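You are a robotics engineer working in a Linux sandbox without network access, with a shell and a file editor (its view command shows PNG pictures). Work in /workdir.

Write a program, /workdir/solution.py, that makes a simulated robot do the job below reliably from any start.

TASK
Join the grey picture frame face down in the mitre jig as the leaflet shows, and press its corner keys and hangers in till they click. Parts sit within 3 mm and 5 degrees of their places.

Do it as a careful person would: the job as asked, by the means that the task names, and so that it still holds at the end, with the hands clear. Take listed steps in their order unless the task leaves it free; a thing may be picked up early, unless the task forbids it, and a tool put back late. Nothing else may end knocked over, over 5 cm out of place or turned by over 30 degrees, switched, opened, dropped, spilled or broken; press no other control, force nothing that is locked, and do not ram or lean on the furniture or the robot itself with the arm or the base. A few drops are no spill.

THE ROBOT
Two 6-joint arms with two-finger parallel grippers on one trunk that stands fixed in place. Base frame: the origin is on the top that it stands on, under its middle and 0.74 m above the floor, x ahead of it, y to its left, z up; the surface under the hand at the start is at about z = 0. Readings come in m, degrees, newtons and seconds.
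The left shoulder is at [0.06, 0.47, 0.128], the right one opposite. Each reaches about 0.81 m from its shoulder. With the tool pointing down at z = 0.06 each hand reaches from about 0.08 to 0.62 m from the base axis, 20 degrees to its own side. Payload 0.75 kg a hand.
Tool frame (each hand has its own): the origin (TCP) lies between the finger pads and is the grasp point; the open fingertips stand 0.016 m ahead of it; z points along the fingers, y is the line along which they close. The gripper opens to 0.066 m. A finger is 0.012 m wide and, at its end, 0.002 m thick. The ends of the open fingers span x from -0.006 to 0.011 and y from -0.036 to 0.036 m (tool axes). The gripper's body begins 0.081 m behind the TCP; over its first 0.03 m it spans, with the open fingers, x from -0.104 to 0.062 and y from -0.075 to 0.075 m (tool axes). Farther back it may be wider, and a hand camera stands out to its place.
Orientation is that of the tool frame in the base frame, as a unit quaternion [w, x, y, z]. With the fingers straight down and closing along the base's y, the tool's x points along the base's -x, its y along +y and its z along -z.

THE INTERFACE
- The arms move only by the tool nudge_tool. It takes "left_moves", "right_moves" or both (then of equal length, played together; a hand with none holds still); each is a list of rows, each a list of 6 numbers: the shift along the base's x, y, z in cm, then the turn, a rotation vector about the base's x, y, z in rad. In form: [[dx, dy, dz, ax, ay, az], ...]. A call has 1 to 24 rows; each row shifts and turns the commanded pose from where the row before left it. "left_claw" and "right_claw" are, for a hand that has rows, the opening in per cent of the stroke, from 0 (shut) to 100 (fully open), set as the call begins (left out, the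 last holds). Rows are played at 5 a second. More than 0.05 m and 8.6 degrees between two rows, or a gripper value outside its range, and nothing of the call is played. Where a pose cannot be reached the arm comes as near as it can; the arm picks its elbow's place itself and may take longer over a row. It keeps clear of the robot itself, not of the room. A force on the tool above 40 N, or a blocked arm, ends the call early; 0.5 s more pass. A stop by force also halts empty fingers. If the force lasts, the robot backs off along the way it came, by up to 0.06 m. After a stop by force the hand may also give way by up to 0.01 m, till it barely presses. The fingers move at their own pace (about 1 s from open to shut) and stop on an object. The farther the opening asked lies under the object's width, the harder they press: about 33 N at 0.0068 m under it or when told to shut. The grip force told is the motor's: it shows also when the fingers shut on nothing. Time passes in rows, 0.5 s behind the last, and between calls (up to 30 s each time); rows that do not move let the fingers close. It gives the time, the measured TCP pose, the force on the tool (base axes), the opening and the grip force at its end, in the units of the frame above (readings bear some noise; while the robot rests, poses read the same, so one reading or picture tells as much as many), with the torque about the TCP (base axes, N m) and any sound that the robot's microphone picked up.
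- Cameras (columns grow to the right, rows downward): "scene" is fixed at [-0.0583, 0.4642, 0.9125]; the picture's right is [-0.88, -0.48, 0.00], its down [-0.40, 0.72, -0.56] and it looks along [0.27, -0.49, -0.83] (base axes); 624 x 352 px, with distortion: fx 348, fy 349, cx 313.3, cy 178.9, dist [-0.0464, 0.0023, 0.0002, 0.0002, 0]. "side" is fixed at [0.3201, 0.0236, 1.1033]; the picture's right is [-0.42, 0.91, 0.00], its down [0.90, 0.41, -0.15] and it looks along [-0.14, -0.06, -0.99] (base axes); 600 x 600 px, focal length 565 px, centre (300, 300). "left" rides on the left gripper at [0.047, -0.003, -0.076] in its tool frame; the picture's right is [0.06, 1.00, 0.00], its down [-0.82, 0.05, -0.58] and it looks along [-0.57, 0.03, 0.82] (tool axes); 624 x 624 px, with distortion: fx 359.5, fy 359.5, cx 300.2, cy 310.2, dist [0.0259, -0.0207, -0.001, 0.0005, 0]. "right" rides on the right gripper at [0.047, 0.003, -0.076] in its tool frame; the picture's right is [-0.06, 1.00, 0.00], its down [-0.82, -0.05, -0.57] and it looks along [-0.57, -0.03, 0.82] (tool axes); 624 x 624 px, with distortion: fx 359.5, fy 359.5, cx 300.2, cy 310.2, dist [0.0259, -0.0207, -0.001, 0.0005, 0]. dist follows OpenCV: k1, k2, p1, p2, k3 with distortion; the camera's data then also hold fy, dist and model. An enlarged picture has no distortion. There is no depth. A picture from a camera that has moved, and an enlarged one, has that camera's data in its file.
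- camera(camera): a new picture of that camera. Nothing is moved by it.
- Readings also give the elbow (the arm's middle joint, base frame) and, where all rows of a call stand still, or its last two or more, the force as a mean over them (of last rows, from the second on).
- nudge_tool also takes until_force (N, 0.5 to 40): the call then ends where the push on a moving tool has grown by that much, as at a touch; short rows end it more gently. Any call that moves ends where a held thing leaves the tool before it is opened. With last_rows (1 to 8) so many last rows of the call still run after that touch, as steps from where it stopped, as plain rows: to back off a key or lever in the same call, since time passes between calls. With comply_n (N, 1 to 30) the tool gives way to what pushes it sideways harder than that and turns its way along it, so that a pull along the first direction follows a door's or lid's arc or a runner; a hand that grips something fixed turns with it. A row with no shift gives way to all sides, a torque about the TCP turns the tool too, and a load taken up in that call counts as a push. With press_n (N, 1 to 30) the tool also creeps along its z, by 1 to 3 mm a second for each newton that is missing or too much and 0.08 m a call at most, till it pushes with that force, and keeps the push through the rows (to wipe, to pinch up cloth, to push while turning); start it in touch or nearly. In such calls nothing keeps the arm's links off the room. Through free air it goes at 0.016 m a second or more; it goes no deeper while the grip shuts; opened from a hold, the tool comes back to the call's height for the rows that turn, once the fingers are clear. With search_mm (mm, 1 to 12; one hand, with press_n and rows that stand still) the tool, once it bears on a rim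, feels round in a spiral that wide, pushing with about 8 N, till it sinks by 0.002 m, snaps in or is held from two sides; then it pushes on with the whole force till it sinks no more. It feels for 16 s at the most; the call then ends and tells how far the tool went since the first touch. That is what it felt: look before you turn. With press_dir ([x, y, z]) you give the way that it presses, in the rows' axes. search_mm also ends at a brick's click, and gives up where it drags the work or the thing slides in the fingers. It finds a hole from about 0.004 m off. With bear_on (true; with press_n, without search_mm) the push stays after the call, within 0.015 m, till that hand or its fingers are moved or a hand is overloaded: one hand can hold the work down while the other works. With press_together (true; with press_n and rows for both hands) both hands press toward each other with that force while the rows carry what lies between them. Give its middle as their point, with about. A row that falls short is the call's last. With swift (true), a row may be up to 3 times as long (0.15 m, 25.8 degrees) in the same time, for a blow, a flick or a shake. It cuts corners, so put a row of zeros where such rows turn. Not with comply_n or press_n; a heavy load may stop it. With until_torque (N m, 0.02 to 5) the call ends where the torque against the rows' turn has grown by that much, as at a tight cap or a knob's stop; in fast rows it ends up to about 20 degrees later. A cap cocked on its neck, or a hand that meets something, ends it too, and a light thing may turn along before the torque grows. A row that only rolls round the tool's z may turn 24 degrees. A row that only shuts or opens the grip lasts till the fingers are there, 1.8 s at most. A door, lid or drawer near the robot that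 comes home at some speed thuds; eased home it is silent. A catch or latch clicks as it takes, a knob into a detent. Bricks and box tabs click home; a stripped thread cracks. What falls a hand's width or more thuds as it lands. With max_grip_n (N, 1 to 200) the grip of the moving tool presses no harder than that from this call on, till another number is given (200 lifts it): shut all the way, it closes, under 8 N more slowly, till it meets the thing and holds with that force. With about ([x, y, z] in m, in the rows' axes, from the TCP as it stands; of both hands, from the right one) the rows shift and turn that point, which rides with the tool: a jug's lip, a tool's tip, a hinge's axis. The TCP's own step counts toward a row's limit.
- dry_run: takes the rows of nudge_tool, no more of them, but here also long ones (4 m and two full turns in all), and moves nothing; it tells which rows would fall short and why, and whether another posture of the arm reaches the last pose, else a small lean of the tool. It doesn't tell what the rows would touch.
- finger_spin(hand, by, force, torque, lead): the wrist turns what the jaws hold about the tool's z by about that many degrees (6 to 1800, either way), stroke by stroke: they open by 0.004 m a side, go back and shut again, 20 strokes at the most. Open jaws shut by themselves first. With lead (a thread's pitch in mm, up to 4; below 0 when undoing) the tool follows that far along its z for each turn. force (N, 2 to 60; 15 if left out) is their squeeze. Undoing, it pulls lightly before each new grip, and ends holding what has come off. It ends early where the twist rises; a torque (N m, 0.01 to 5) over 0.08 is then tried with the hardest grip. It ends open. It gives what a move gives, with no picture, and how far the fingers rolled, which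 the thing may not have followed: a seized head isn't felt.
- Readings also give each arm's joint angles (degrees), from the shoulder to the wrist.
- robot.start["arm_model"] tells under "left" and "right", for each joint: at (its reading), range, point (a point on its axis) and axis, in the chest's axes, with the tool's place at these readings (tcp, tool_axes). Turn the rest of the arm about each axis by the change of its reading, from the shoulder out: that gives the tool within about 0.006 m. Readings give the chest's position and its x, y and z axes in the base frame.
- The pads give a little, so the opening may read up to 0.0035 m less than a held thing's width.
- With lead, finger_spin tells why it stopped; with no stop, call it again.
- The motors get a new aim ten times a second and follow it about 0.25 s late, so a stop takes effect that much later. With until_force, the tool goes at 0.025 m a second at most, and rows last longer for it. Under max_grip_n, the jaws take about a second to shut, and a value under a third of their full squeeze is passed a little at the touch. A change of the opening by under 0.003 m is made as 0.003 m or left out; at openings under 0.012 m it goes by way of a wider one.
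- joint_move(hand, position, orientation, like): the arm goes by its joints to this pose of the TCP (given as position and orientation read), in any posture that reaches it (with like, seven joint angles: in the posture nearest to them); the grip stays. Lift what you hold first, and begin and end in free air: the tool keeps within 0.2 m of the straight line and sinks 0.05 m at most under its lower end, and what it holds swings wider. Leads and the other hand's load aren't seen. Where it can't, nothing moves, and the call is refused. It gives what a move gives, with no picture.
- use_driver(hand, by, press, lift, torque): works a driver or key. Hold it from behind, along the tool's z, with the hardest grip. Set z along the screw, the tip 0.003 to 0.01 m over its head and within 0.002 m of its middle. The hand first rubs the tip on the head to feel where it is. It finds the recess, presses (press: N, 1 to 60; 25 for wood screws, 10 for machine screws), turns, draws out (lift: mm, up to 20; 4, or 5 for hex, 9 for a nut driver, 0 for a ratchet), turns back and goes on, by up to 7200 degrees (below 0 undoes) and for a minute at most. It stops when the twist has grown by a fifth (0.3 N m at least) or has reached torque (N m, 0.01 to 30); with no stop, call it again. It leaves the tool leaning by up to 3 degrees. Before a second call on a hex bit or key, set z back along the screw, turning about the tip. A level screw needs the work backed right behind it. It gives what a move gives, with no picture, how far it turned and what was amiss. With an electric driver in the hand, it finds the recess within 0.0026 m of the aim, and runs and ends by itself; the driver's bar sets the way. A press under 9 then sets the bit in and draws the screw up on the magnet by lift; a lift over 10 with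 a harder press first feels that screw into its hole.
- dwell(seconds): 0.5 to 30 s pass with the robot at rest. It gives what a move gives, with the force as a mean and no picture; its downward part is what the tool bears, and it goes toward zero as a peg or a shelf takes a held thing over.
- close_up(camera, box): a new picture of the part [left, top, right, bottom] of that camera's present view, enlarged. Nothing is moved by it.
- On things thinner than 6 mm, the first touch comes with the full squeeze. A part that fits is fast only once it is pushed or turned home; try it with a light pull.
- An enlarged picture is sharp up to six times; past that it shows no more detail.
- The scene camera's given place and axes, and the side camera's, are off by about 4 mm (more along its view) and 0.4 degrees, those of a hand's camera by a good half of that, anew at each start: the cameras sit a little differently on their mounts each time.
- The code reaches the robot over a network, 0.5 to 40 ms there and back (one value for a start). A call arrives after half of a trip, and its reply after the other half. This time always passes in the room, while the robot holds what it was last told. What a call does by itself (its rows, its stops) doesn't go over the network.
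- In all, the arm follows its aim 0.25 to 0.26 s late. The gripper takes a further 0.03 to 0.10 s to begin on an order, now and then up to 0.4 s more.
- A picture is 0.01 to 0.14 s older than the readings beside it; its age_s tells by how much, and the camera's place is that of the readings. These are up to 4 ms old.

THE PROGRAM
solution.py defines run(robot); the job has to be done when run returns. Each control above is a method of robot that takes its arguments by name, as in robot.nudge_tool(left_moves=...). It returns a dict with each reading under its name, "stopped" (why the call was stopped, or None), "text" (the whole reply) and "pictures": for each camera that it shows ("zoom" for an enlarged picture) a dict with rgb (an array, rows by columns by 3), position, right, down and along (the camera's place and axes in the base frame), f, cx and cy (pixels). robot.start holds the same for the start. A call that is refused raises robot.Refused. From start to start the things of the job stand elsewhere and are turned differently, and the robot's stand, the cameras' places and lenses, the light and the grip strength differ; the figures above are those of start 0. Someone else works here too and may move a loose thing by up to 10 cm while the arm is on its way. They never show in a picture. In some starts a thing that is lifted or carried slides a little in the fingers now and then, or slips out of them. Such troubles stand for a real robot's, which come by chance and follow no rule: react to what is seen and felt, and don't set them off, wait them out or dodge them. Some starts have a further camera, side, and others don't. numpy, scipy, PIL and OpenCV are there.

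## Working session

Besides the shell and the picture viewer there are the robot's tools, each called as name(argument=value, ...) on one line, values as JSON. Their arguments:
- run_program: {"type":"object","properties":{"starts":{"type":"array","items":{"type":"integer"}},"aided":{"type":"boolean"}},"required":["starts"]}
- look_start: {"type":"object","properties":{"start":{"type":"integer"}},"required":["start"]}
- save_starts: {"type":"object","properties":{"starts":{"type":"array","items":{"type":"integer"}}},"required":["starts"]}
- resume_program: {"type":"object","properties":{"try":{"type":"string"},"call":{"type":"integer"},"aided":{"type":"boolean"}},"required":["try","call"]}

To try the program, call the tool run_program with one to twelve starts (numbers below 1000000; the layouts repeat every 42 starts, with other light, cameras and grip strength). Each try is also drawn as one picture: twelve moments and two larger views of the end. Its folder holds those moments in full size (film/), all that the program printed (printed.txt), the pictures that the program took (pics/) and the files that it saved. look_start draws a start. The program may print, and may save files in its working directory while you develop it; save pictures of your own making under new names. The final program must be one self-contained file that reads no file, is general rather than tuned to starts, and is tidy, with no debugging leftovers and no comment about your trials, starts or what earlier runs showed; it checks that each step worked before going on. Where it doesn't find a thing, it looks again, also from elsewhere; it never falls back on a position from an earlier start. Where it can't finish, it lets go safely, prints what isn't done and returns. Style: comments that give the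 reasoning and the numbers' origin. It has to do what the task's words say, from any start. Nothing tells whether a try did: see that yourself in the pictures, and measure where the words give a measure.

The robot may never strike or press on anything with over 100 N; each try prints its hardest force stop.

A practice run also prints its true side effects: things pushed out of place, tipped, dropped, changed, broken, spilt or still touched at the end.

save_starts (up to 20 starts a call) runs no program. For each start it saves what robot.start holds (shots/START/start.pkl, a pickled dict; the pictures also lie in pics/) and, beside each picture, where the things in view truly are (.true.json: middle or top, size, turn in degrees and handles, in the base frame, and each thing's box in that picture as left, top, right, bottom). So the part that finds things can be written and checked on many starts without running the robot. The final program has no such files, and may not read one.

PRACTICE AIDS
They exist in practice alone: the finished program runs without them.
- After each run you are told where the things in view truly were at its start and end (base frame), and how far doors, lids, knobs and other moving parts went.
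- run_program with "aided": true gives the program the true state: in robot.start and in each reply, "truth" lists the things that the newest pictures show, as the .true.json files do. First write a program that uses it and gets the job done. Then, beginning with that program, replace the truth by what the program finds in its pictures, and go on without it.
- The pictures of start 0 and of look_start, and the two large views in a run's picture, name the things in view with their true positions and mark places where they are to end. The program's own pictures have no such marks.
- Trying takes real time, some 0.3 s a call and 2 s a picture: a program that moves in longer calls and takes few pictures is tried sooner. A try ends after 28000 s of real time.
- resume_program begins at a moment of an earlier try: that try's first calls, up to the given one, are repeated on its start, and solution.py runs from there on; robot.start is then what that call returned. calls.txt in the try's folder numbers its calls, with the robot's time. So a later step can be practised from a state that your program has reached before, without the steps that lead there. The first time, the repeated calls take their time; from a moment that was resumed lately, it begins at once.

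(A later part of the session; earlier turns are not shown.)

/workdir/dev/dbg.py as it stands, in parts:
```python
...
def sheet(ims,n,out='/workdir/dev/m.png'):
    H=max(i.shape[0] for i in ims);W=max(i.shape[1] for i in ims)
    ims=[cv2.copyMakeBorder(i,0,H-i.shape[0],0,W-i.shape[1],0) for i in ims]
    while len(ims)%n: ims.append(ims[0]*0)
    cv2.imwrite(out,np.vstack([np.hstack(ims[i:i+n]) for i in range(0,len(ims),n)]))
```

View /workdir/runs/049_start120/film.png

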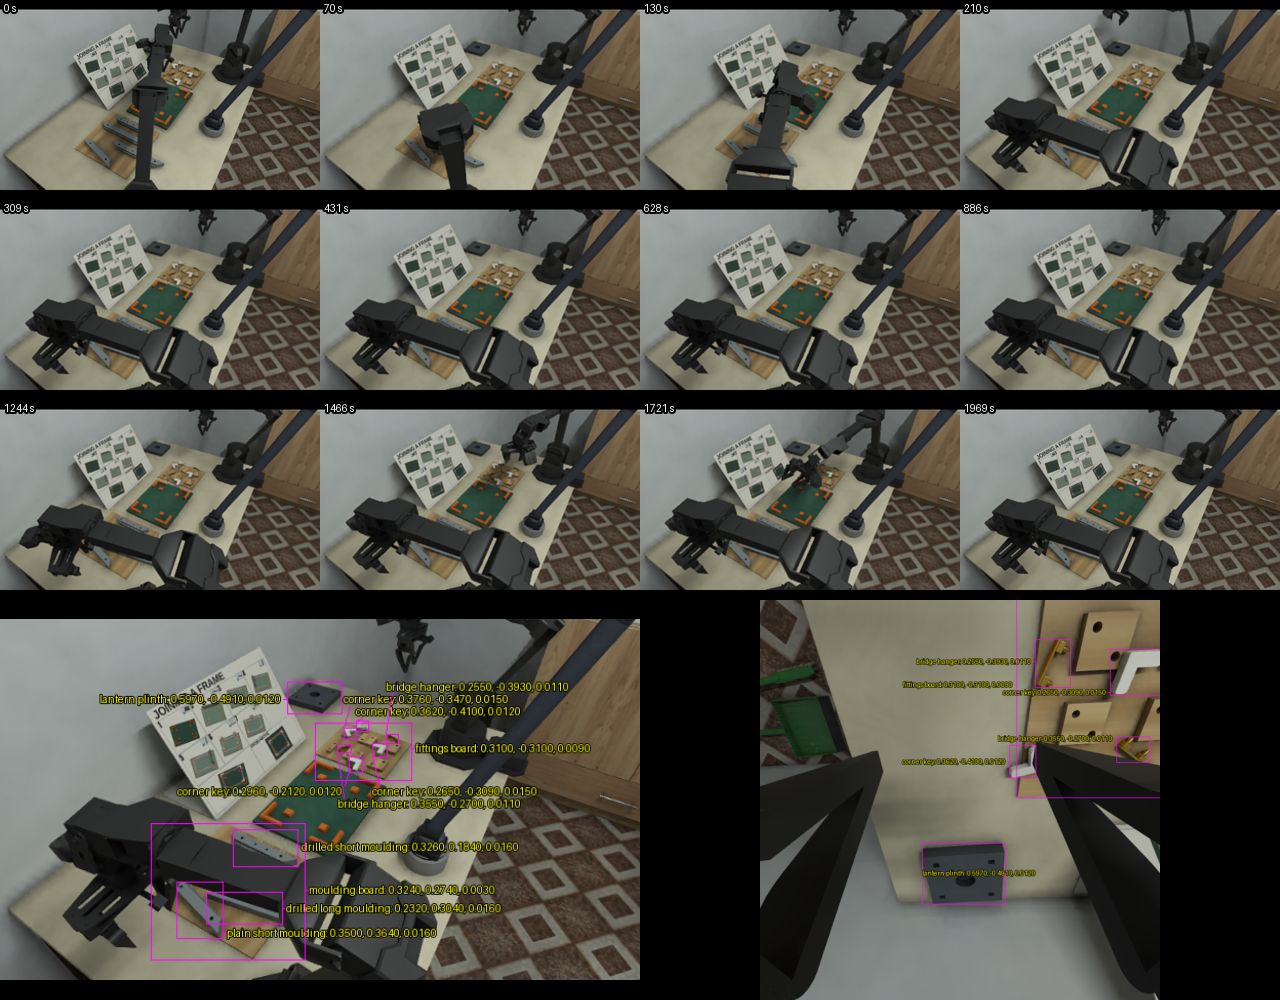

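```bash
cd /workdir; cat src/55_search.py src/60_bench.py
```

```text
# ----------------------------------------------------------------------------- finding a shape in a picture

GRID = np.stack(np.meshgrid(np.arange(0.02, 0.66, 2 * MM), np.arange(-0.62, 0.62, 2 * MM), [0.0],
                            indexing="ij"), -1)[:, :, 0]


def top_view(view, image, height):
    """The image as it lies on a level plane, on a 2 mm grid over the table; zero where it is unseen."""
    return sample(image, view.project(apply(inv(view.pose), GRID + Z * height)))


def table_tones(views):
    """The table top's tones: it has the commonest hue among the brighter pixels around the work."""
    near = (abs(GRID[..., 0] - 0.265) < 0.165) & (abs(GRID[..., 1]) < 0.5)
    tones = np.vstack([top_view(view, view.tones, 0)[near & (top_view(view, view.valid, 0) > 0)] for view in views])
    tones = tones[tones[:, 0] > np.median(tones[:, 0]) - 0.2]
    counts, red, yellow = np.histogram2d(tones[:, 1], tones[:, 2], 120, [(-0.6, 0.6), (-0.4, 0.8)])
    i, j = np.unravel_index(cv2.GaussianBlur(counts, (0, 0), 2).argmax(), counts.shape)
    return np.median(tones[norm(tones[:, 1:] - (red[i], yellow[j]) - 0.005) < 0.04], axis=0)


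def stencil(shape, T):
    """The footprint of shape at T, about the origin, as +1, with a 6 mm rim of -1/2 around it."""
    half = int(norm(apply(T, shape.corners)[:, :2]).max() / (2 * MM)) + 4
    image = np.zeros((2 * half + 1,) * 2, np.float32)
    for corners in shape.solids[:shape.count]:
        cells = (apply(T, corners)[:, 1::-1] / (2 * MM) + half) * 8
        cv2.fillConvexPoly(image, cv2.convexHull(cells.round().astype(np.int32)), 1, shift=3)
    return 1.5 * image - 0.5 * cv2.dilate(image, np.ones((7, 7)))


def guesses(view, colour, height, rests, free):
    """Places where the free pixels of a colour match a footprint, as (shape, pose), the best first.

    rests lists the shapes and their attitudes. Scores count the area that is explained, so a
    long shape beats a short one that would fit inside it."""
    signed = top_view(view, (2 * view.mask(colour) - 1) * free, height)
    least = 0.2 * (stencil(*rests[-1]) > 0).sum()
    cells = np.argwhere(cv2.medianBlur(signed, 3) > 0)
    if len(cells) < least:
        return []
    rim = int(rests[0][0].radius / (2 * MM))
    window = tuple(map(slice, np.maximum(cells.min(0) - rim, 0), cells.max(0) + rim))
    signed, places, found = signed[window], GRID[window], []
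    for shape, T in rests:
        score = cv2.filter2D(signed, -1, stencil(shape, T), borderType=cv2.BORDER_CONSTANT)
        peaks = (score == cv2.dilate(score, np.ones((15, 15)))) & (score > least)
        found += [(s, shape, shifted(T, place)) for s, place in zip(score[peaks], places[peaks])]
    return [(shape, T) for _, shape, T in sorted(found, key=lambda guess: -guess[0])]


def hole_guesses(view, free):
    """Poses of a moulding that may lie any way up, from pairs of dark spots; the best first.

    Its end holes lie about level, so their spacing tells their height; the roll about them is tried out."""
    soft = cv2.GaussianBlur(view.tones[..., 0], (0, 0), 2.5)
    xx, xy, yy = (cv2.Sobel(soft, -1, 2 - k, k) for k in range(3))
    # An upright face takes on the table's hue, so the spots need only be near grey.
    grey = cv2.dilate(cv2.blur(view.mask("grey") * free, (5, 5)), np.ones((41, 41))) > 0.7
    pit = (xx + yy - np.hypot(xx - yy, 2 * xy)) * free * grey
    spots = np.argwhere((pit == cv2.dilate(pit, np.ones((9, 9)))) & (pit > 0.12))
    spots = spots[np.argsort(-pit[tuple(spots.T)])[:12], ::-1]
    eye, rays, found = view.pose[:3, 3], view.rays(spots) @ view.pose[:3, :3].T, []
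    for (a, b), shape in itertools.product(itertools.permutations(rays / -rays[:, 2:], 2), LENGTHS.shapes):
        depth = norm(shape.holes[0] - shape.holes[1]) / norm(a - b)
        for roll in range(-120, 121, 15) if -15 * MM < eye[2] - depth < 75 * MM else ():
            R = about(Z, np.arctan2(*(a - b)[1::-1])) @ about(X, roll * DEG)
            T = pose(eye + depth * a - R @ shape.holes[0], R)
            if R[:, 2] @ unit(a + b) < -0.2:
                found.append((outline_match(view, shape, inv(view.pose) @ T, "grey")[0], shape, T))
    return [(shape, T) for match, shape, T in sorted(found, key=lambda guess: -guess[0]) if match > 0.15]


def outline_match(view, shape, T, colour, covers=()):
    """How well the colour ends at the outline of shape (from -1 to 1), and the share of it in sight."""
    index, pixels, normals = visible_edges(view, shape, T, covers, outline=True)
    outer = ~shape.rim[index]
    if outer.sum() < 8:
        return 0.0, 0.0
    inside, outside = (sample(view.mask(colour), (pixels + step * normals)[outer, None]) for step in (-2.5, 3))
    return (inside - outside).mean(), len(index) / len(shape.edges(inv(T)[:3, 3], outline=True)[0])


def in_sight(view, points, covers):
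    """Whether the picture shows all these points, given in the camera's frame."""
    nearer = points - 4 * MM * unit(points)
    return view.shows(view.project(points)).all() and not any(
        shape.hides(inv(T)[:3, 3], apply(inv(T), nearer)).any() for shape, T in covers)


def identify(view, shape, T, covers):
    """Which moulding of that length lies at T, by its holes; None if they aren't all plain to see."""
    drilled, plain = (m for _, m, _ in MOULDINGS if m.radius == shape.radius)
    points = apply(T, drilled.holes[:, None] + np.outer([0, -8, 8], X * MM))
    bright = sample(view.tones, view.project(points))[..., 0]
    dark = bright[:, 1:].min(1) - bright[:, 0] > 0.3
    if in_sight(view, points.reshape(-1, 3), covers) and dark[:2].all() and dark[2] == dark[3]:
        return drilled if dark[2] else plain
    return None


def wrong_way_up(view, T, covers):
    """Whether a key that seems to lie at T shows its other face, which has the same outline.

    Round a pin the brightness changes in every direction, by 3 per cent a mm or more; on the smooth
    back it is about half a per cent, and a shadow's edge changes it in one direction only."""
    eye, steps, roughness = inv(T)[:3, 3], np.arange(-6, 6.1, 0.5), []
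    patch = np.stack(np.meshgrid(steps, steps, [9 * (eye[2] > 0)]), -1)[:, :, 0]
    disc = norm(patch[..., :2]) <= 4.5
    for pin in KEY_PINS:
        points = apply(T, (patch + pin) * MM)
        if abs(unit(eye - pin * MM)[2]) > 0.6 and in_sight(view, points[disc][::5], covers):
            bright = cv2.GaussianBlur(sample(view.tones, view.project(points))[..., 0], (0, 0), 1)
            slopes = np.stack(np.gradient(bright, 0.5), -1)[disc]
            roughness.append(np.linalg.eigvalsh(np.cov(slopes.T))[0] ** 0.5)
    return bool(roughness) and (min(roughness) > 0.024 if eye[2] > 0 else min(roughness) < 0.012)


# ----------------------------------------------------------------------------- what stands where

class Kind:
    """How to search for one sort of thing, of which the job has so many as number says.

    height (mm) is that of the plane on which its outline is drawn; attitudes are the ways that it is
    laid out, as rotation vectors in degrees; doubt is how far (mm, degrees) a guess may be off; swing is
    how far (degrees) it may be turned in the fingers all at once."""

    def __init__(self, name, number, colour, height, shapes, yaws, doubt, attitudes=(0 * X,), tumbles=(), swing=0):
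        self.name, self.number, self.colour, self.height, self.shapes = name, number, colour, height * MM, shapes
        self.doubt, self.swing = doubt, swing
        self.attitudes = [rot(turn * DEG) for turn in attitudes]
        # The poses to try: as it is laid out, and, with the tumbles, as it may lie after a fall.
        self.rests = [[(shape, pose(-R @ shape.middle, R)) for shape in shapes
                       for R in (about(Z, yaw * DEG) @ rot(turn * DEG) for yaw in yaws for turn in turns)]
                      for turns in (attitudes, [*attitudes, *tumbles])]


SQUARE = range(-28, 29, 4)
ANY_WAY = [tilt * about(Z, way * DEG) @ X for tilt in (45, 90, 135) for way in range(0, 360, 45)] + [180 * X]
JIGS = Kind("jig", 1, "orange", 25, [JIG], SQUARE, (10, 4))
BOARDS = Kind("board", 2, "wood", 6, [MOULDING_BOARD, FITTINGS_BOARD], SQUARE, (10, 4))
LENGTHS = Kind("moulding", 4, "grey", 20, [MOULDINGS[1][1], MOULDINGS[3][1]], range(0, 360, 5),
               ((4, 4, 4), (1.5, 1.5, 3)), tumbles=(90 * X, -90 * X))
# A key that isn't in holes rests on its pins and its corner, tipped by 18 degrees.
KEYS = Kind("corner key", 4, "white", 18, [KEY], range(0, 360, 15), ((4, 4, 5), (14, 14, 12)),
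            (18 * unit(X - Y), 0 * X), ANY_WAY, 14)
HANGERS = Kind("hanger", 2, "brass", 10, [HANGER], range(0, 360, 15), ((4, 4, 4), (10, 6, 10)),
               (90 * X, 180 * X, 0 * X), [turn for turn in ANY_WAY if turn[0] > -1], 28)


class Thing:
    """Something on the table at the pose T; for a part in the fingers, T is in the hand's frame."""

    def __init__(self, kind, shape, T, cov=None):
        self.kind, self.shape, self.T, self.cov = kind, shape, T, cov
        self.camera = None  # the pose of the camera that last measured it
        self.fit = None  # and how well it fitted there
        self.anchor = None  # for a part that sits in the jig: its pose in the jig's frame
        self.home = False  # whether it has clicked in
        self.setbacks = 0  # since it was picked up
        self.rescued = False  # whether it is held by a spare grasp
        self.promise = 0  # for a hint: how well worth a closer look it is
        self.missed = False  # whether a picture has failed to show it in its seat
        # Its edge points but for the pins, which may be down in holes.
        self.body = shape.points[(shape.points[:, 2] >= 0) | (kind is LENGTHS)]

    @property
    def middle(self):
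        return apply(self.T, self.shape.middle)

    def seen_in(self, view):
        return self.camera is view.pose

    def tiny(self, view):
        """Whether it is under 32 pixels across, too small to be measured."""
        return self.shape.radius * view.f < 16 * norm(self.middle - view.pose[:3, 3])

    def resting(self):
        """The poses within 25 degrees in which it would rest on a level surface, the nearest first."""
        R = self.T[:3, :3]
        ups = np.unique([*np.eye(3), *-np.eye(3), *(A[2].round(6) + 0 for A in self.kind.attitudes)], axis=0) @ R.T
        turns = [np.cross(up, Z) / np.sinc(np.arccos(min(up[2], 1)) / np.pi)
                 for up in sorted(ups, key=lambda up: -up[2]) if up[2] > np.cos(25 * DEG)]
        return [pose(self.middle, rot(turn) @ R) @ pose(-self.shape.middle) for turn in turns]

    def lies_at(self, point):
        return self.shape.distance(apply(inv(self.T), point)) < 10 * MM


def level_doubt(shape, T, doubt):
    """The covariance of a pose that is unsure along and about the room's axes, at the shape's middle."""
    return spread(*map(np.asarray, doubt), pose(shape.middle, T[:3, :3].T))


class Bench:
    """All that is known of the things on the table, kept up to date from the hands' cameras."""

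    def __init__(self, robot):
        self.robot = robot
        self.calibration = Calibration({side: Chain(robot.start, side) for side in MOUNTS})
        self.arms = [Arm(robot, side, self.calibration) for side in MOUNTS]
        self.landmarks, self.parts = [], []
        self.looks = 0
        self.fallen = set()  # the kinds of which a part may have fallen
        self.hints = []  # parts that were glimpsed, but not well enough to be sure of them
        self.taken = []  # places that seemed free, but where a part could not be put down
        # Until the leaflet is found, all the room that it might take up is kept clear.
        self.fixed = [(STANDS, np.eye(4)), *((LEAFLET, placed(420, y, 0)) for y in (-200, 200))]

    @property
    def jig(self):
        return next((thing for thing in self.landmarks if thing.kind is JIGS), None)

    @property
    def back(self):
        """The x of the leaflet's foot. From there on stand things that have nothing to do with the job."""
        return self.fixed[-1][1][0, 3]

    def relief(self, but=None):
        return Relief([*self.fixed, *((t.shape, t.T) for t in self.landmarks + self.parts if t is not but)])

    def covers(self, view, but=None):
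        """What may hide a thing, in the camera's frame."""
        back, arm = inv(view.pose), view.arm
        return [(t.shape, arm.tips @ t.T if t is arm.load else back @ t.T)
                for t in (*self.landmarks, *self.parts, arm.load) if t and t is not but]

    def calibrate(self, view):
        """Corrects the arm's errors by the landmarks in the picture."""
        calibration, side = self.calibration, view.arm.side
        calibration.move(side, view.q)
        fixed = False
        for landmark in self.landmarks:
            view.pose = view.arm.camera(view.q)
            ways, covers = list(calibration.expect(side, view.q, landmark, fixed)), self.covers(view, landmark)
            # One side of a board or one stop would fit anywhere, so it can't bear out a surprise.
            enough = 55 if landmark.kind is JIGS else 120
            count = len(visible_edges(view, landmark.shape, ways[0][1], covers)[0])
            tries = [(*way[:3], view.mask(landmark.kind.colour), 99) for way in ways[:1 + count // enough]]
            fit = landmark.fit = best_fit(view, landmark.shape, covers, tries)
            say('    landmark', landmark.kind.name, '%.2f %d' % (fit.score, fit.count), fit.attempt, difference(fit.T, ways[0][1]) / np.r_[[MM] * 3, [DEG] * 3])  #DBG
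            if fit.score > 0.5 and fit.count >= 0.8 * enough * fit.attempt:
                calibration.correct(ways[fit.attempt], fit)
                fixed |= fit.score > 0.65 and fit.count >= enough
        view.pose = view.arm.camera(view.q)
        for landmark in self.landmarks:
            landmark.T = calibration.landmark(landmark)

    def measure(self, view, thing, cov):
        """Fits a thing to the picture, resting flat if it can be."""
        covers, mask, back = self.covers(view, thing), view.mask(thing.kind.colour), inv(view.pose)
        level = level_doubt(thing.shape, thing.T, (99, (0.4, 0.4, 99)))
        flat = np.linalg.inv(np.linalg.inv(cov) + np.linalg.inv(level))
        ways = (mask, 99), (None, 4)  # from afar by its colour, and from close by on plain edges
        tries = [(0, back @ T, flat, *way) for T in thing.resting() for way in ways]
        if thing.anchor is None:
            # The highlights on brass are edges too, and would draw a hanger that is free to tip askew.
            tipped = cov + level_doubt(thing.shape, thing.T, (0, (3, 3, 0)))
            tries += [(0.1, back @ thing.T, tipped, *way) for way in ways[:1 + (thing.kind is not HANGERS)]]
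        fit = best_fit(view, thing.shape, covers, tries)
        fit.match, fit.share = outline_match(view, thing.shape, fit.T, thing.kind.colour, covers)
        return fit

    def turn_over(self, view, thing, fit):
        """The fit as it is, or, for a key that lies the other way up, a new one."""
        if thing.kind is not KEYS or not wrong_way_up(view, fit.T, self.covers(view, thing)):
            return fit
        thing.T = view.pose @ fit.T @ pose(9 * MM * Z, about(unit(X + Y), np.pi))
        say('  TURNED', thing.middle / MM, '%.2f' % thing.T[2, 2])  #DBG
        return self.measure(view, thing, level_doubt(KEY, thing.T, (3, 4)))

    def rivals(self, view, kind, free, fallen):
        """The ways in which a thing may lie at the best match of its footprint, each fitted to the picture."""
        rivals, most = [], 40 if fallen and kind is not LENGTHS else 2 + 2 * len(kind.attitudes) + 2 * fallen
        for shape, T in guesses(view, kind.colour, kind.height, kind.rests[fallen], free):
            thing = Thing(kind, shape, T)
            if not rivals or norm(thing.middle - rivals[0].middle) < 0.4 * shape.radius and all(
                    shape is not other.shape or angle(inv(T) @ other.T) > 22 * DEG for other in rivals):
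                rivals.append(thing)
            if len(rivals) == most:
                break
        relief = rivals and self.relief()
        for thing in rivals:
            if kind in (JIGS, BOARDS):
                thing.T = shifted(thing.T, -Z * thing.T[2, 3])
            else:  # along the line of sight to the lowest place where it fits
                sight = view.pose[:3, 3] - thing.middle - Z * kind.height
                places = shifted(thing.T, Z * kind.height + np.outer(np.arange(-20, 60) * MM, sight / sight[2]))
                thing.T = places[np.argmax(relief.clearance(places, thing.shape.points[::3], -4) >= 0)]
            doubt = kind.doubt if not fallen else (5, (7, 7, 5) if kind is LENGTHS else 15)
            thing.fit = self.measure(view, thing, level_doubt(thing.shape, thing.T, doubt))
        return rivals

    def rolled_mouldings(self, view, free):
        """Well-fitting mouldings that show their holes, whichever way up they lie."""
        things = [Thing(LENGTHS, shape, T) for shape, T in hole_guesses(view, free)[:12]]
        for thing in things:
            thing.fit = self.measure(view, thing, spread(5, np.array([10, 7, 5]), pose(thing.shape.middle)))
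        return [t for t in things if t.fit.score > 0.6 and identify(view, t.shape, t.fit.T, self.covers(view))]

    def discover(self, view, kind):
        """Gives the things of a kind that the picture may show where nothing of their colour is known."""
        free = view.valid.astype(np.float32)
        known = [(t.shape, t.T) for t in self.landmarks + self.parts if t.kind is kind]
        for shape, T in known + self.fixed * (kind.colour != "wood"):
            free[view.silhouette(shape.solids, inv(view.pose) @ T, 4)] = 0
        misses, fallen = 0, kind in self.fallen and len(known) < kind.number
        for _ in range(6):
            rivals = self.rolled_mouldings(view, free) if fallen and kind is LENGTHS else []
            rivals = rivals or self.rivals(view, kind, free, fallen)
            if not rivals:
                return
            best = max(rivals, key=lambda thing: thing.fit.worth)
            for shape, T in (best.shape, best.fit.T), (rivals[0].shape, inv(view.pose) @ rivals[0].T):
                free[view.silhouette(shape.solids, T, 3)] = 0
            best.fit = self.turn_over(view, best, best.fit)
            best.T, best.cov, best.camera = view.pose @ best.fit.T, best.fit.cov, view.pose
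            say('    found', kind.name, best.middle / MM, ' '.join('%.2f/%.2f/%.2f%s' % (t.fit.score, t.fit.match, t.fit.share, '*' * (t is best)) for t in rivals[:8]))  #DBG
            if best.fit.quality > 0.9:
                yield best
            elif (misses := misses + 1) == 2:
                return

    def find_landmarks(self, view):
        for kind in JIGS, BOARDS:
            missing = [shape for shape in kind.shapes if all(shape is not t.shape for t in self.landmarks)]
            for thing in itertools.islice(self.discover(view, kind), len(missing)):
                if thing.shape in missing and thing.fit.score > 0.55 and min(thing.fit.match, thing.fit.share) > 0.5:
                    missing.remove(thing.shape)
                    self.calibration.add(thing, thing.T)
                    thing.T = self.calibration.landmark(thing)
                    self.landmarks.append(thing)
                    self.calibrate(view)

    def find_leaflet(self, views):
        """It leans, so it has no footprint to match; its edges are tried at each place in all pictures."""
        feet = GRID[175:265:2, 195:425:3].reshape(-1, 3)  # the strip of table behind the jig
        places = pose(feet, about(Z, np.radians([[-3], [0], [3]]))).reshape(-1, 4, 4)
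        edge, score = LEAFLET.points[::11], 0
        for view in views:
            signed = (2 * view.mask("white") - 1) * view.valid
            for step in 4 * MM, 12 * MM:
                inside, outside = (sample(signed, view.project(apply(inv(view.pose) @ places, edge + way)))
                                   for way in np.multiply.outer((step, -step), unit(LEAFLET.middle - edge)))
                score += np.minimum(inside, -outside).clip(0).sum(1)
        say('    leaflet', places[score.argmax(), :2, 3] / MM, score.max())  #DBG
        if score.max() > 25:
            self.fixed[1:] = [(LEAFLET, places[score.argmax()])]

    def put_on(self, ground, view, part, fit):
        """Moves a fitting's fit along the line of sight until it rests on the ground. Its distance, told by
        its size, is unsure by 2 per cent, the ground's height by 1.5 mm. Tells whether it can rest there."""
        sight, shares = apply(fit.T, part.shape.middle), np.linspace(-0.06, 0.06, 31)
        places = view.pose @ shifted(fit.T, np.outer(shares, sight))
        gaps = (np.minimum(ground.clearance(places, part.body, -4), 0)
                + np.maximum(ground.clearance(places, part.shape.points, 4), 0))
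        best = np.argmin((shares / 0.02) ** 2 + np.minimum((gaps / (1.5 * MM)) ** 2, 12))
        fit.slide = shares[best]  #DBG
        along = np.r_[0.01 * sight @ fit.T[:3, :3], 0, 0, 0]
        fit.T, fit.cov = inv(view.pose) @ places[best], fit.cov + np.outer(along, along)
        # It may lie partly on another fitting.
        crowded = any(p.kind is not LENGTHS and p is not part and 8 * MM < norm(p.middle - part.middle) < 45 * MM
                      for p in self.parts)
        return -4 * MM < gaps[best] < (12 if crowded else 4) * MM

    def follow(self, view, part, ground):
        """Refits a known part. A loose one that has plainly gone is forgotten, a seated one only noted."""
        seated = part.anchor is not None
        if seated:
            part.T, doubt = self.jig.T @ part.anchor, (1.2, 0.4 if part.kind is LENGTHS else 2)
            part.cov = np.zeros((6, 6))
        else:
            # The arms' errors differ the more, the farther apart two pictures are taken.
            way = difference(view.pose, part.camera)
            doubt = np.multiply(min(1 + 15 * norm(way[:3]) + 3 * norm(way[3:]), 4), (1, 0.5))
        place, covers = inv(view.pose) @ part.T, self.covers(view, part)
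        if part.home or part.tiny(view) or outline_match(view, part.shape, place, part.kind.colour, covers)[1] < 0.15:
            return
        fit = self.measure(view, part, part.cov + level_doubt(part.shape, part.T, doubt))
        if not seated:
            fit = self.turn_over(view, part, fit)
        if part.kind is LENGTHS:  # one that has been pushed along its length still fits by half
            other = identify(view, part.shape, fit.T, covers) not in (None, part.shape)
            possible = seated or fit.score > 0.64 and not other
        else:
            possible = seated or self.put_on(ground, view, part, fit)
        T, near = view.pose @ fit.T, norm(apply(place, part.shape.middle)) < 0.25
        say('    track', part.kind.name, 'A' * seated, part.middle / MM, '%.2f/%.2f/%.2f' % (fit.score, fit.match, fit.share), difference(T, part.T) / np.r_[[MM] * 3, [DEG] * 3], '' if possible else 'IMPOSSIBLE')  #DBG
        if fit.score > 0.5 and (seated or fit.match > 0.3) and possible:
            part.T, part.cov, part.camera, part.fit, part.missed = T, fit.cov, view.pose, fit, False
        elif seated:
            pinned = part.kind is LENGTHS and any(other.home for other in self.parts)
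            part.missed |= near and fit.share > 0.5 and fit.score < 0.3 and not pinned
        elif fit.share > 0.4 and (fit.quality < 0.75 or near and not possible):
            say('  FORGET', part.kind.name, part.middle / MM, '%.2f/%.2f/%.2f' % (fit.score, fit.match, fit.share), possible)  #DBG
            self.forget(part)

    def search(self, view, kind, ground):
        """Takes in the parts of a kind that are new in the picture, as hints if they aren't plain to see.

        A fitting that fits poorly may have fallen over, so it is searched for anew as well."""
        poor = [part for part in self.parts if part.kind is kind is not LENGTHS and part.seen_in(view)
                and part.anchor is None and part.fit.quality < 1.3 and part.fit.share > 0.6]
        self.parts = [part for part in self.parts if part not in poor]
        for part in self.discover(view, kind):
            fit = part.fit
            shape = identify(view, part.shape, fit.T, self.covers(view)) if kind is LENGTHS else part.shape
            sure = (shape and fit.score > 0.55 and fit.share > 0.7 and not part.tiny(view)
                    and (fit.match > 0.45 or kind is LENGTHS and fit.score > 0.7)
                    and (kind is LENGTHS or self.put_on(ground, view, part, fit)))
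            part.T, part.cov = view.pose @ fit.T, fit.cov
            old = next((old for old in poor if norm(old.middle - part.middle) < old.shape.radius), None)
            if old:
                if sure and fit.quality > old.fit.quality + 0.1:
                    say('  REFOUND', kind.name, difference(part.T, old.T) / np.r_[[MM] * 3, [DEG] * 3], '%.2f %.2f' % (old.fit.quality, fit.quality))  #DBG
                    old.T, old.cov, old.fit = part.T, part.cov, fit
            elif sure:  # there is only one of each moulding
                part.shape = shape
                self.parts = [other for other in self.parts if kind is not LENGTHS or other.shape is not shape] + [part]
            else:
                self.hint(part, fit.quality - (part.middle[0] > self.back))
        self.parts += poor

    def track(self, view):
        """Follows the known parts, looks for new ones, and drops the hints that these explain."""
        ground = Relief([(thing.shape, thing.T) for thing in self.landmarks + self.parts
                         if thing.kind not in (KEYS, HANGERS) or thing.home])
        for part in list(self.parts):
            self.follow(view, part, ground)
        for kind in () if view.arm.load else (LENGTHS, KEYS, HANGERS):
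            self.search(view, kind, ground)
        seen = [part for part in self.parts if part.seen_in(view)]
        self.hints = [hint for hint in self.hints
                      if not any(part.kind is hint.kind and part.lies_at(hint.middle) for part in seen)]

    def hint(self, part, promise=2):
        """Notes a place to look at; by default one where a part has lately been, which comes first."""
        part.promise = promise
        self.hints.append(part)

    def forget(self, part):
        self.parts.remove(part)
        self.hint(part)

    def picture(self, arm):
        return self.robot.camera(camera=arm.side)["pictures"][arm.side]

    def look(self, arm):
        """Takes a picture with the arm's camera, and brings all that it shows up to date."""
        snapshot(self, arm)  #DBG
        view = arm.view(self.picture(arm))
        if arm.load:
            self.measure_load(view)
        self.calibrate(view)
        self.find_landmarks(view)
        self.track(view)
        self.looks += 1
        debug(self, view)  #DBG
        return view

    def measure_load(self, view):
        """The jaws square a part up along their y, but it may slide and swing between them."""
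        arm, load = view.arm, view.arm.load
        mask, T = view.mask(load.kind.colour), arm.tips @ load.T
        # Each try: its handicap, the swing, how far (mm, degrees) it may be off, and how to look for edges.
        tries = [(0, 0, (1, 0.5, 1), (1, 1.5, 1), None, 3), (0.03, 0, (2, 1, 2), (1.5, 1.5, 1.5), None, 7),
                 (0.06, 0, (4, 1, 4), (2, 1, 2), mask, 99), (0.12, 0, (3, 1, 3), (3, 7, 3), mask, 99),
                 (0.2, 0, (10, 1, 8), (5, 18, 5), mask, 99)]
        if load.kind is HANGERS and abs(unit(apply(T, load.shape.middle)) @ T[:3, 2]) > np.cos(30 * DEG):
            # Seen from right above it is a plain oblong, which tells little of its distance or its swing.
            tries = [(0, 0, (1, 0.5, 0.2), (0.3, 0.1, 1), None, 3), (0.06, 0, (4, 1, 0.3), (0.3, 0.1, 2), mask, 99)]
        tries += [(0.2, way * load.kind.swing, (3, 1, 3), (2, 7, 2), *how)
                  for way in (-1, 1) for how in ((mask, 99), (None, 7)) if load.kind.swing]
        tries = [(handicap, arm.tips @ pose(rotation=about(Y, swing * DEG)) @ load.T,
                  spread(np.array(shift), np.array(turn), inv(load.T)), *how)
                 for handicap, swing, shift, turn, *how in tries]
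        tries += [(0.2, T @ placed(slide, 0, 0), spread(np.array([10, 1, 2]), 2), mask, 99)
                  for slide in (-20, 20, -40, 40, -60, 60) if load.kind is LENGTHS]
        fit = best_fit(view, load.shape, self.covers(view, load), tries)
        say('    load %.2f %d' % (fit.score, fit.count), difference(inv(arm.tips) @ fit.T, load.T) / np.r_[[MM] * 3, [DEG] * 3])  #DBG
        # A fit that has left the fingertips has run off along the line of sight.
        if fit.score > 0.45 and load.shape.distance(apply(inv(fit.T), arm.tips[:3, 3])) < 6 * MM:
            load.T = inv(arm.tips) @ fit.T
```

```bash
cd /workdir/dev; python - <<'EOF'
import cv2
from dbg import sheet
d='/workdir/runs/049_start120/pics/'
sheet([cv2.resize(cv2.convertScaleAbs(cv2.imread(d+n+'_left.png'),alpha=1.3),(500,500),interpolation=cv2.INTER_AREA) for n in ('026','028','035','041','052','055')],3)
EOF
cat ../src/20_shapes.py ../src/25_models.py
```

```text
# ----------------------------------------------------------------------------- shapes

class Shape:
    """A union of convex solids (in mm), with points strung along its edges to match to pictures.

    The bulk solids hide things and are in the way like the others, but their edges aren't used."""

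    def __init__(self, solids, spacing, holes=(), bulk=()):
        self.solids = [np.asarray(s, float) * MM for s in (*solids, *bulk)]
        self.count, self.faces, rows = len(solids), [], []
        for index, corners in enumerate(self.solids):
            hull = ConvexHull(corners)
            self.faces.append(np.unique(hull.equations.round(7), axis=0))
            for i, j in ((i, j) for i, near in enumerate(hull.neighbors) for j in near if i < j):
                n1, n2 = hull.equations[[i, j], :3]
                if n1 @ n2 < 0.9999 and index < self.count:
                    a, b = corners[np.intersect1d(hull.simplices[i], hull.simplices[j])]
                    count = max(1, round(norm(b - a) / (spacing * MM)))
                    rows += [[*(a + (b - a) * (k + 0.5) / count), *unit(b - a), *n1, *n2]
                             for k in range(count)]
        self.planes = np.vstack(self.faces)
        self.first = np.cumsum([0] + [len(f) for f in self.faces[:-1]])
        self.corners = np.vstack(self.solids)
        self.middle = (self.corners.min(0) + self.corners.max(0)) / 2
        self.radius = norm(self.corners - self.middle).max()
        self.holes = np.reshape([place for place, _ in holes], (-1, 3)) * MM
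        rows = np.array(rows)
        rims = [[(x + radius * np.cos(a)) * MM, (y + radius * np.sin(a)) * MM, z * MM,
                 -np.sin(a), np.cos(a), 0, *Z, -np.cos(a), -np.sin(a), 0]
                for (x, y, z), radius in holes for a in np.arange(20) * np.pi / 10]
        rows = np.vstack([rows[self._real_edges(rows)], *rims])
        self.points, self.tangents, self.n1, self.n2 = np.split(rows, 4, axis=1)
        # The facets that stand for a round surface show only where they form the outline.
        self.smooth = (self.n1 * self.n2).sum(1) > np.cos(25 * DEG)
        self.rim = np.arange(len(rows)) >= len(rows) - len(rims)

    def _real_edges(self, rows):
        """Drops edge points buried in another solid, and seams where two solids lie flush."""
        points, tangents, n1, n2 = np.split(rows, 4, axis=1)
        keep = self.distance(points) > -0.01 * MM
        for own, other in ((n1, n2), (n2, n1)):
            onward = np.cross(tangents, own)
            beyond = points + 0.3 * MM * onward * np.sign((onward * other).sum(1))[:, None]
            keep &= ~((self.distance(beyond - 0.01 * MM * own) < 0)
                      & (self.distance(beyond + 0.01 * MM * own) > 0))
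        once = np.unique(points.round(5), axis=0, return_index=True)[1]
        return keep & np.isin(np.arange(len(rows)), once)

    def distance(self, points):
        """Signed distance from the surface; beside an edge it errs on the near side."""
        heights = points @ self.planes[:, :3].T + self.planes[:, 3]
        return np.maximum.reduceat(heights, self.first, axis=-1).min(-1)

    def edges(self, eye, outline=False):
        """The edge points that show to the eye (or only the outline and the holes), and their way outward."""
        sight = unit(eye - self.points)
        f1, f2 = (sight * self.n1).sum(1), (sight * self.n2).sum(1)
        plain = (np.maximum(f1, f2) > 0.02) & ((f1 * f2 < 0) | ~(self.smooth | outline))
        index = np.flatnonzero(np.where(self.rim, f1 > 0.1, plain))
        index = index[~self.hides(eye, self.points[index])]
        across = unit(np.cross(self.tangents[index], sight[index]))
        across *= np.where((across * (self.n1 * ~self.rim[:, None] + self.n2)[index]).sum(1) < 0, -1, 1)[:, None]
        if outline:
            beside = self.points[index] + 0.4 * MM * across
            free = self.rim[index] | ~self.hides(eye, eye + 2 * (beside - eye), bulk=False)
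            index, across = index[free], across[free]
        return index, across

    def hides(self, eye, points, bulk=True):
        """Which points have the shape between themselves and the eye."""
        sight = points - eye
        hidden = norm(np.cross(unit(sight), self.middle - eye)) < self.radius + 2 * MM
        if hidden.any():
            height = self.planes[:, :3] @ eye + self.planes[:, 3] + 0.05 * MM
            slope = sight[hidden] @ self.planes[:, :3].T + 1e-12
            crossing = -height / slope
            enter = np.maximum.reduceat(np.where(slope < 0, crossing, 0), self.first, axis=1)
            leave = np.minimum.reduceat(np.where(slope > 0, crossing, 1), self.first, axis=1)
            met = np.maximum(enter, 0) < np.minimum(leave, 1)
            hidden[hidden] = met[:, :None if bulk else self.count].any(1)
        return hidden


def box(x, y, z):
    return list(itertools.product(x, y, z))


def prism(outline, z):
    return [(x, y, h) for x, y in outline for h in z]


def turned(x, y, profile):
    """A round solid about a vertical line; profile lists (radius, z)."""
    return [(x + r * np.cos(a), y + r * np.sin(a), z)
            for r, z in profile for a in np.arange(16) * np.pi / 8]


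def rounded(width, depth, r):
    """The outline of a rectangle from the origin, with round corners."""
    centres = (width - r, depth - r), (r, depth - r), (r, r), (width - r, r)
    return [(x + r * np.cos(a), y + r * np.sin(a))
            for k, (x, y) in enumerate(centres) for a in (k + np.arange(5) / 4) * np.pi / 2]


# ----------------------------------------------------------------------------- the things
# All sizes are in mm, measured by fitting these shapes to enlarged pictures of the things.

SIGNS = list(itertools.product((1, -1), (1, -1)))


def moulding(length, drilled):
    """x runs along it, y towards the rebate, and z = 0 is its back, where the holes are."""
    def mitred(y0, y1):
        return [(s * (length / 2 - 14 - y), y) for s in (1, -1) for y in (y0, y1)]
    holes = [((s * (length / 2 - 36), -3, 0), 3.75) for s in (1, -1)]
    holes += [((s * 16, -3, 0), 2.7) for s in (1, -1) if drilled]
    return Shape([prism(mitred(-14, 8), (-20, 0)), prism(mitred(8, 14), (-20, -8))], 2.5, holes)


def stop(x, y, top):
    """One of the jig's orange stops; its chamfer leads a moulding in from 2.5 mm off."""
    (x0, x1), (y0, y1) = sorted(x), sorted(y)
    return box(x, y, (14, top - 4)) + box((x0 + 2.5, x1 - 2.5), (y0 + 2.5, y1 - 2.5), (top,))


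JIG = Shape([s for a, b in SIGNS for s in (stop((a * 90.4, a * 102.4), (b * 70.4, b * 132.4), 27),
                                           stop((a * 40.4, a * 90.4), (b * 120.4, b * 132.4), 27),
                                           stop((a * 39.4, a * 61.4), (b * 69.4, b * 91.4), 24))],
            3, bulk=[box((-115, 115), (-145, 145), (0, 14))])

# The leaflet's steps 2 to 5: name, shape, and place in the jig, with the long edge outward.
MOULDINGS = [("drilled long moulding", moulding(240, True), placed(76, 0, 34, 90)),
             ("plain long moulding", moulding(240, False), placed(-76, 0, 34, -90)),
             ("drilled short moulding", moulding(180, True), placed(0, 106, 34, 180)),
             ("plain short moulding", moulding(180, False), placed(0, -106, 34, 0))]

# A key's origin is its outer corner, a hanger's its middle; z = 0 rests on the frame's back.
# The key's edges are bevelled, so its outline is that of a body 0.45 mm thinner each way.
KEY_PINS, HANGER_PINS = np.array([(32, 7, 0), (7, 32, 0)]), np.array([(16, 0, 0), (-16, 0, 0)])
KEY = Shape([prism(rounded(39, 14, 3.75), (0.45, 8.55)), prism(rounded(14, 39, 3.75), (0.45, 8.55)),
             *(turned(x, y, [(3.45, 0.45), (3.45, -6.2), (2.5, -8.7)]) for x, y, _ in KEY_PINS)], 1.3)
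HANGER = Shape([box((-21, 21), (-4.8, 4.8), (6.25, 8.3)),
                *(box((s * 21, s * 11.2), (-4.8, 4.8), (0, 6.25)) for s in (1, -1)),
                *(turned(x, y, [(2.4, 0), (2.4, -6.1), (1.3, -8.6)]) for x, y, _ in HANGER_PINS)], 1.2)

MOULDING_BOARD = Shape([box((-135, 135), (-125, 125), (0, 6))], 4)
KEY_BLOCKS, HANGER_BLOCKS = list(itertools.product((8, -72), (57.5, -38))), [(80.5, 55), (80.5, -40)]
FITTINGS_BOARD = Shape(
    [box((-115, 115), (-100, 100), (0, 6)),
     *(box((x - 24, x + 24), (y - 24, y + 24), (6, 17)) for x, y in KEY_BLOCKS),
     *(box((x - 7, x + 7), (y - 24, y + 24), (6, 17)) for x, y in HANGER_BLOCKS)], 3,
    [*(((x + s, y + s, 17), 4.2) for x, y in KEY_BLOCKS for s in (12.5, -12.5)),
     *(((x, y + s, 17), 3.2) for x, y in HANGER_BLOCKS for s in (16, -16))])

# The leaflet's origin is the middle of its foot; it leans back by 30 degrees.
LEAFLET = Shape([[(x + back, y, z) for x, z in ((0, 1), (152, 265)) for back in (0, 2) for y in (-210, 210)]], 6)

# The robot's own standing parts, in the base frame: the camera pole's foot and the arms' bases.
STANDS = Shape([turned(0, 0, [(55, 0), (55, 45), (35, 130)]),
                *(turned(60, y, profile) for y in (470, -470)
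                  for profile in ([(110, 0), (110, 15)], [(65, 0), (65, 190)]))], 20)

# The hand's frame has the tool's axes, and its origin midway between the two fingertips.
TIP = placed(3, 0, 16)
STROKE = 66 * MM
# The cameras' given places in the tool's frame.
MOUNTS = {"left": pose(np.array([47, -2.8, -76]) * MM, rot(np.array([-28.08, -26.44, 83.63]) * DEG)),
          "right": pose(np.array([47, 2.8, -76]) * MM, rot(np.array([-26.88, -28.54, 90.22]) * DEG))}


def finger(side):
    """A wedge, 10 mm wide at its tip; side is the sign of its y."""
    def section(back):
        return box((-5 - 0.357 * back, 5 + 0.196 * back),
                   (side * 0.098 * back, side * (1.66 + 0.448 * back)), (-back,))
    across = side * 6, side * 33
    return section(0) + section(66), box((-25, 20), across, (-54,)) + box((-28, 30), across, (-66, -84))


def fingers(opening):
    return [np.add(solid, (0, side * opening / MM / 2, 0)) for side in (1, -1) for solid in finger(side)]


# The rest of the hand: the fingers' rail, the camera, the housing opposite it, and the wrist.
HAND_BODY = [box((-30, 28), (-75, 75), (-97, -118)), box((35, 59), (-14, 14), (-84, -110)),
             box((-107, -30), (-24, 24), (-108, -150)), box((-38, 32), (-35, 35), (-118, -240))]
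```

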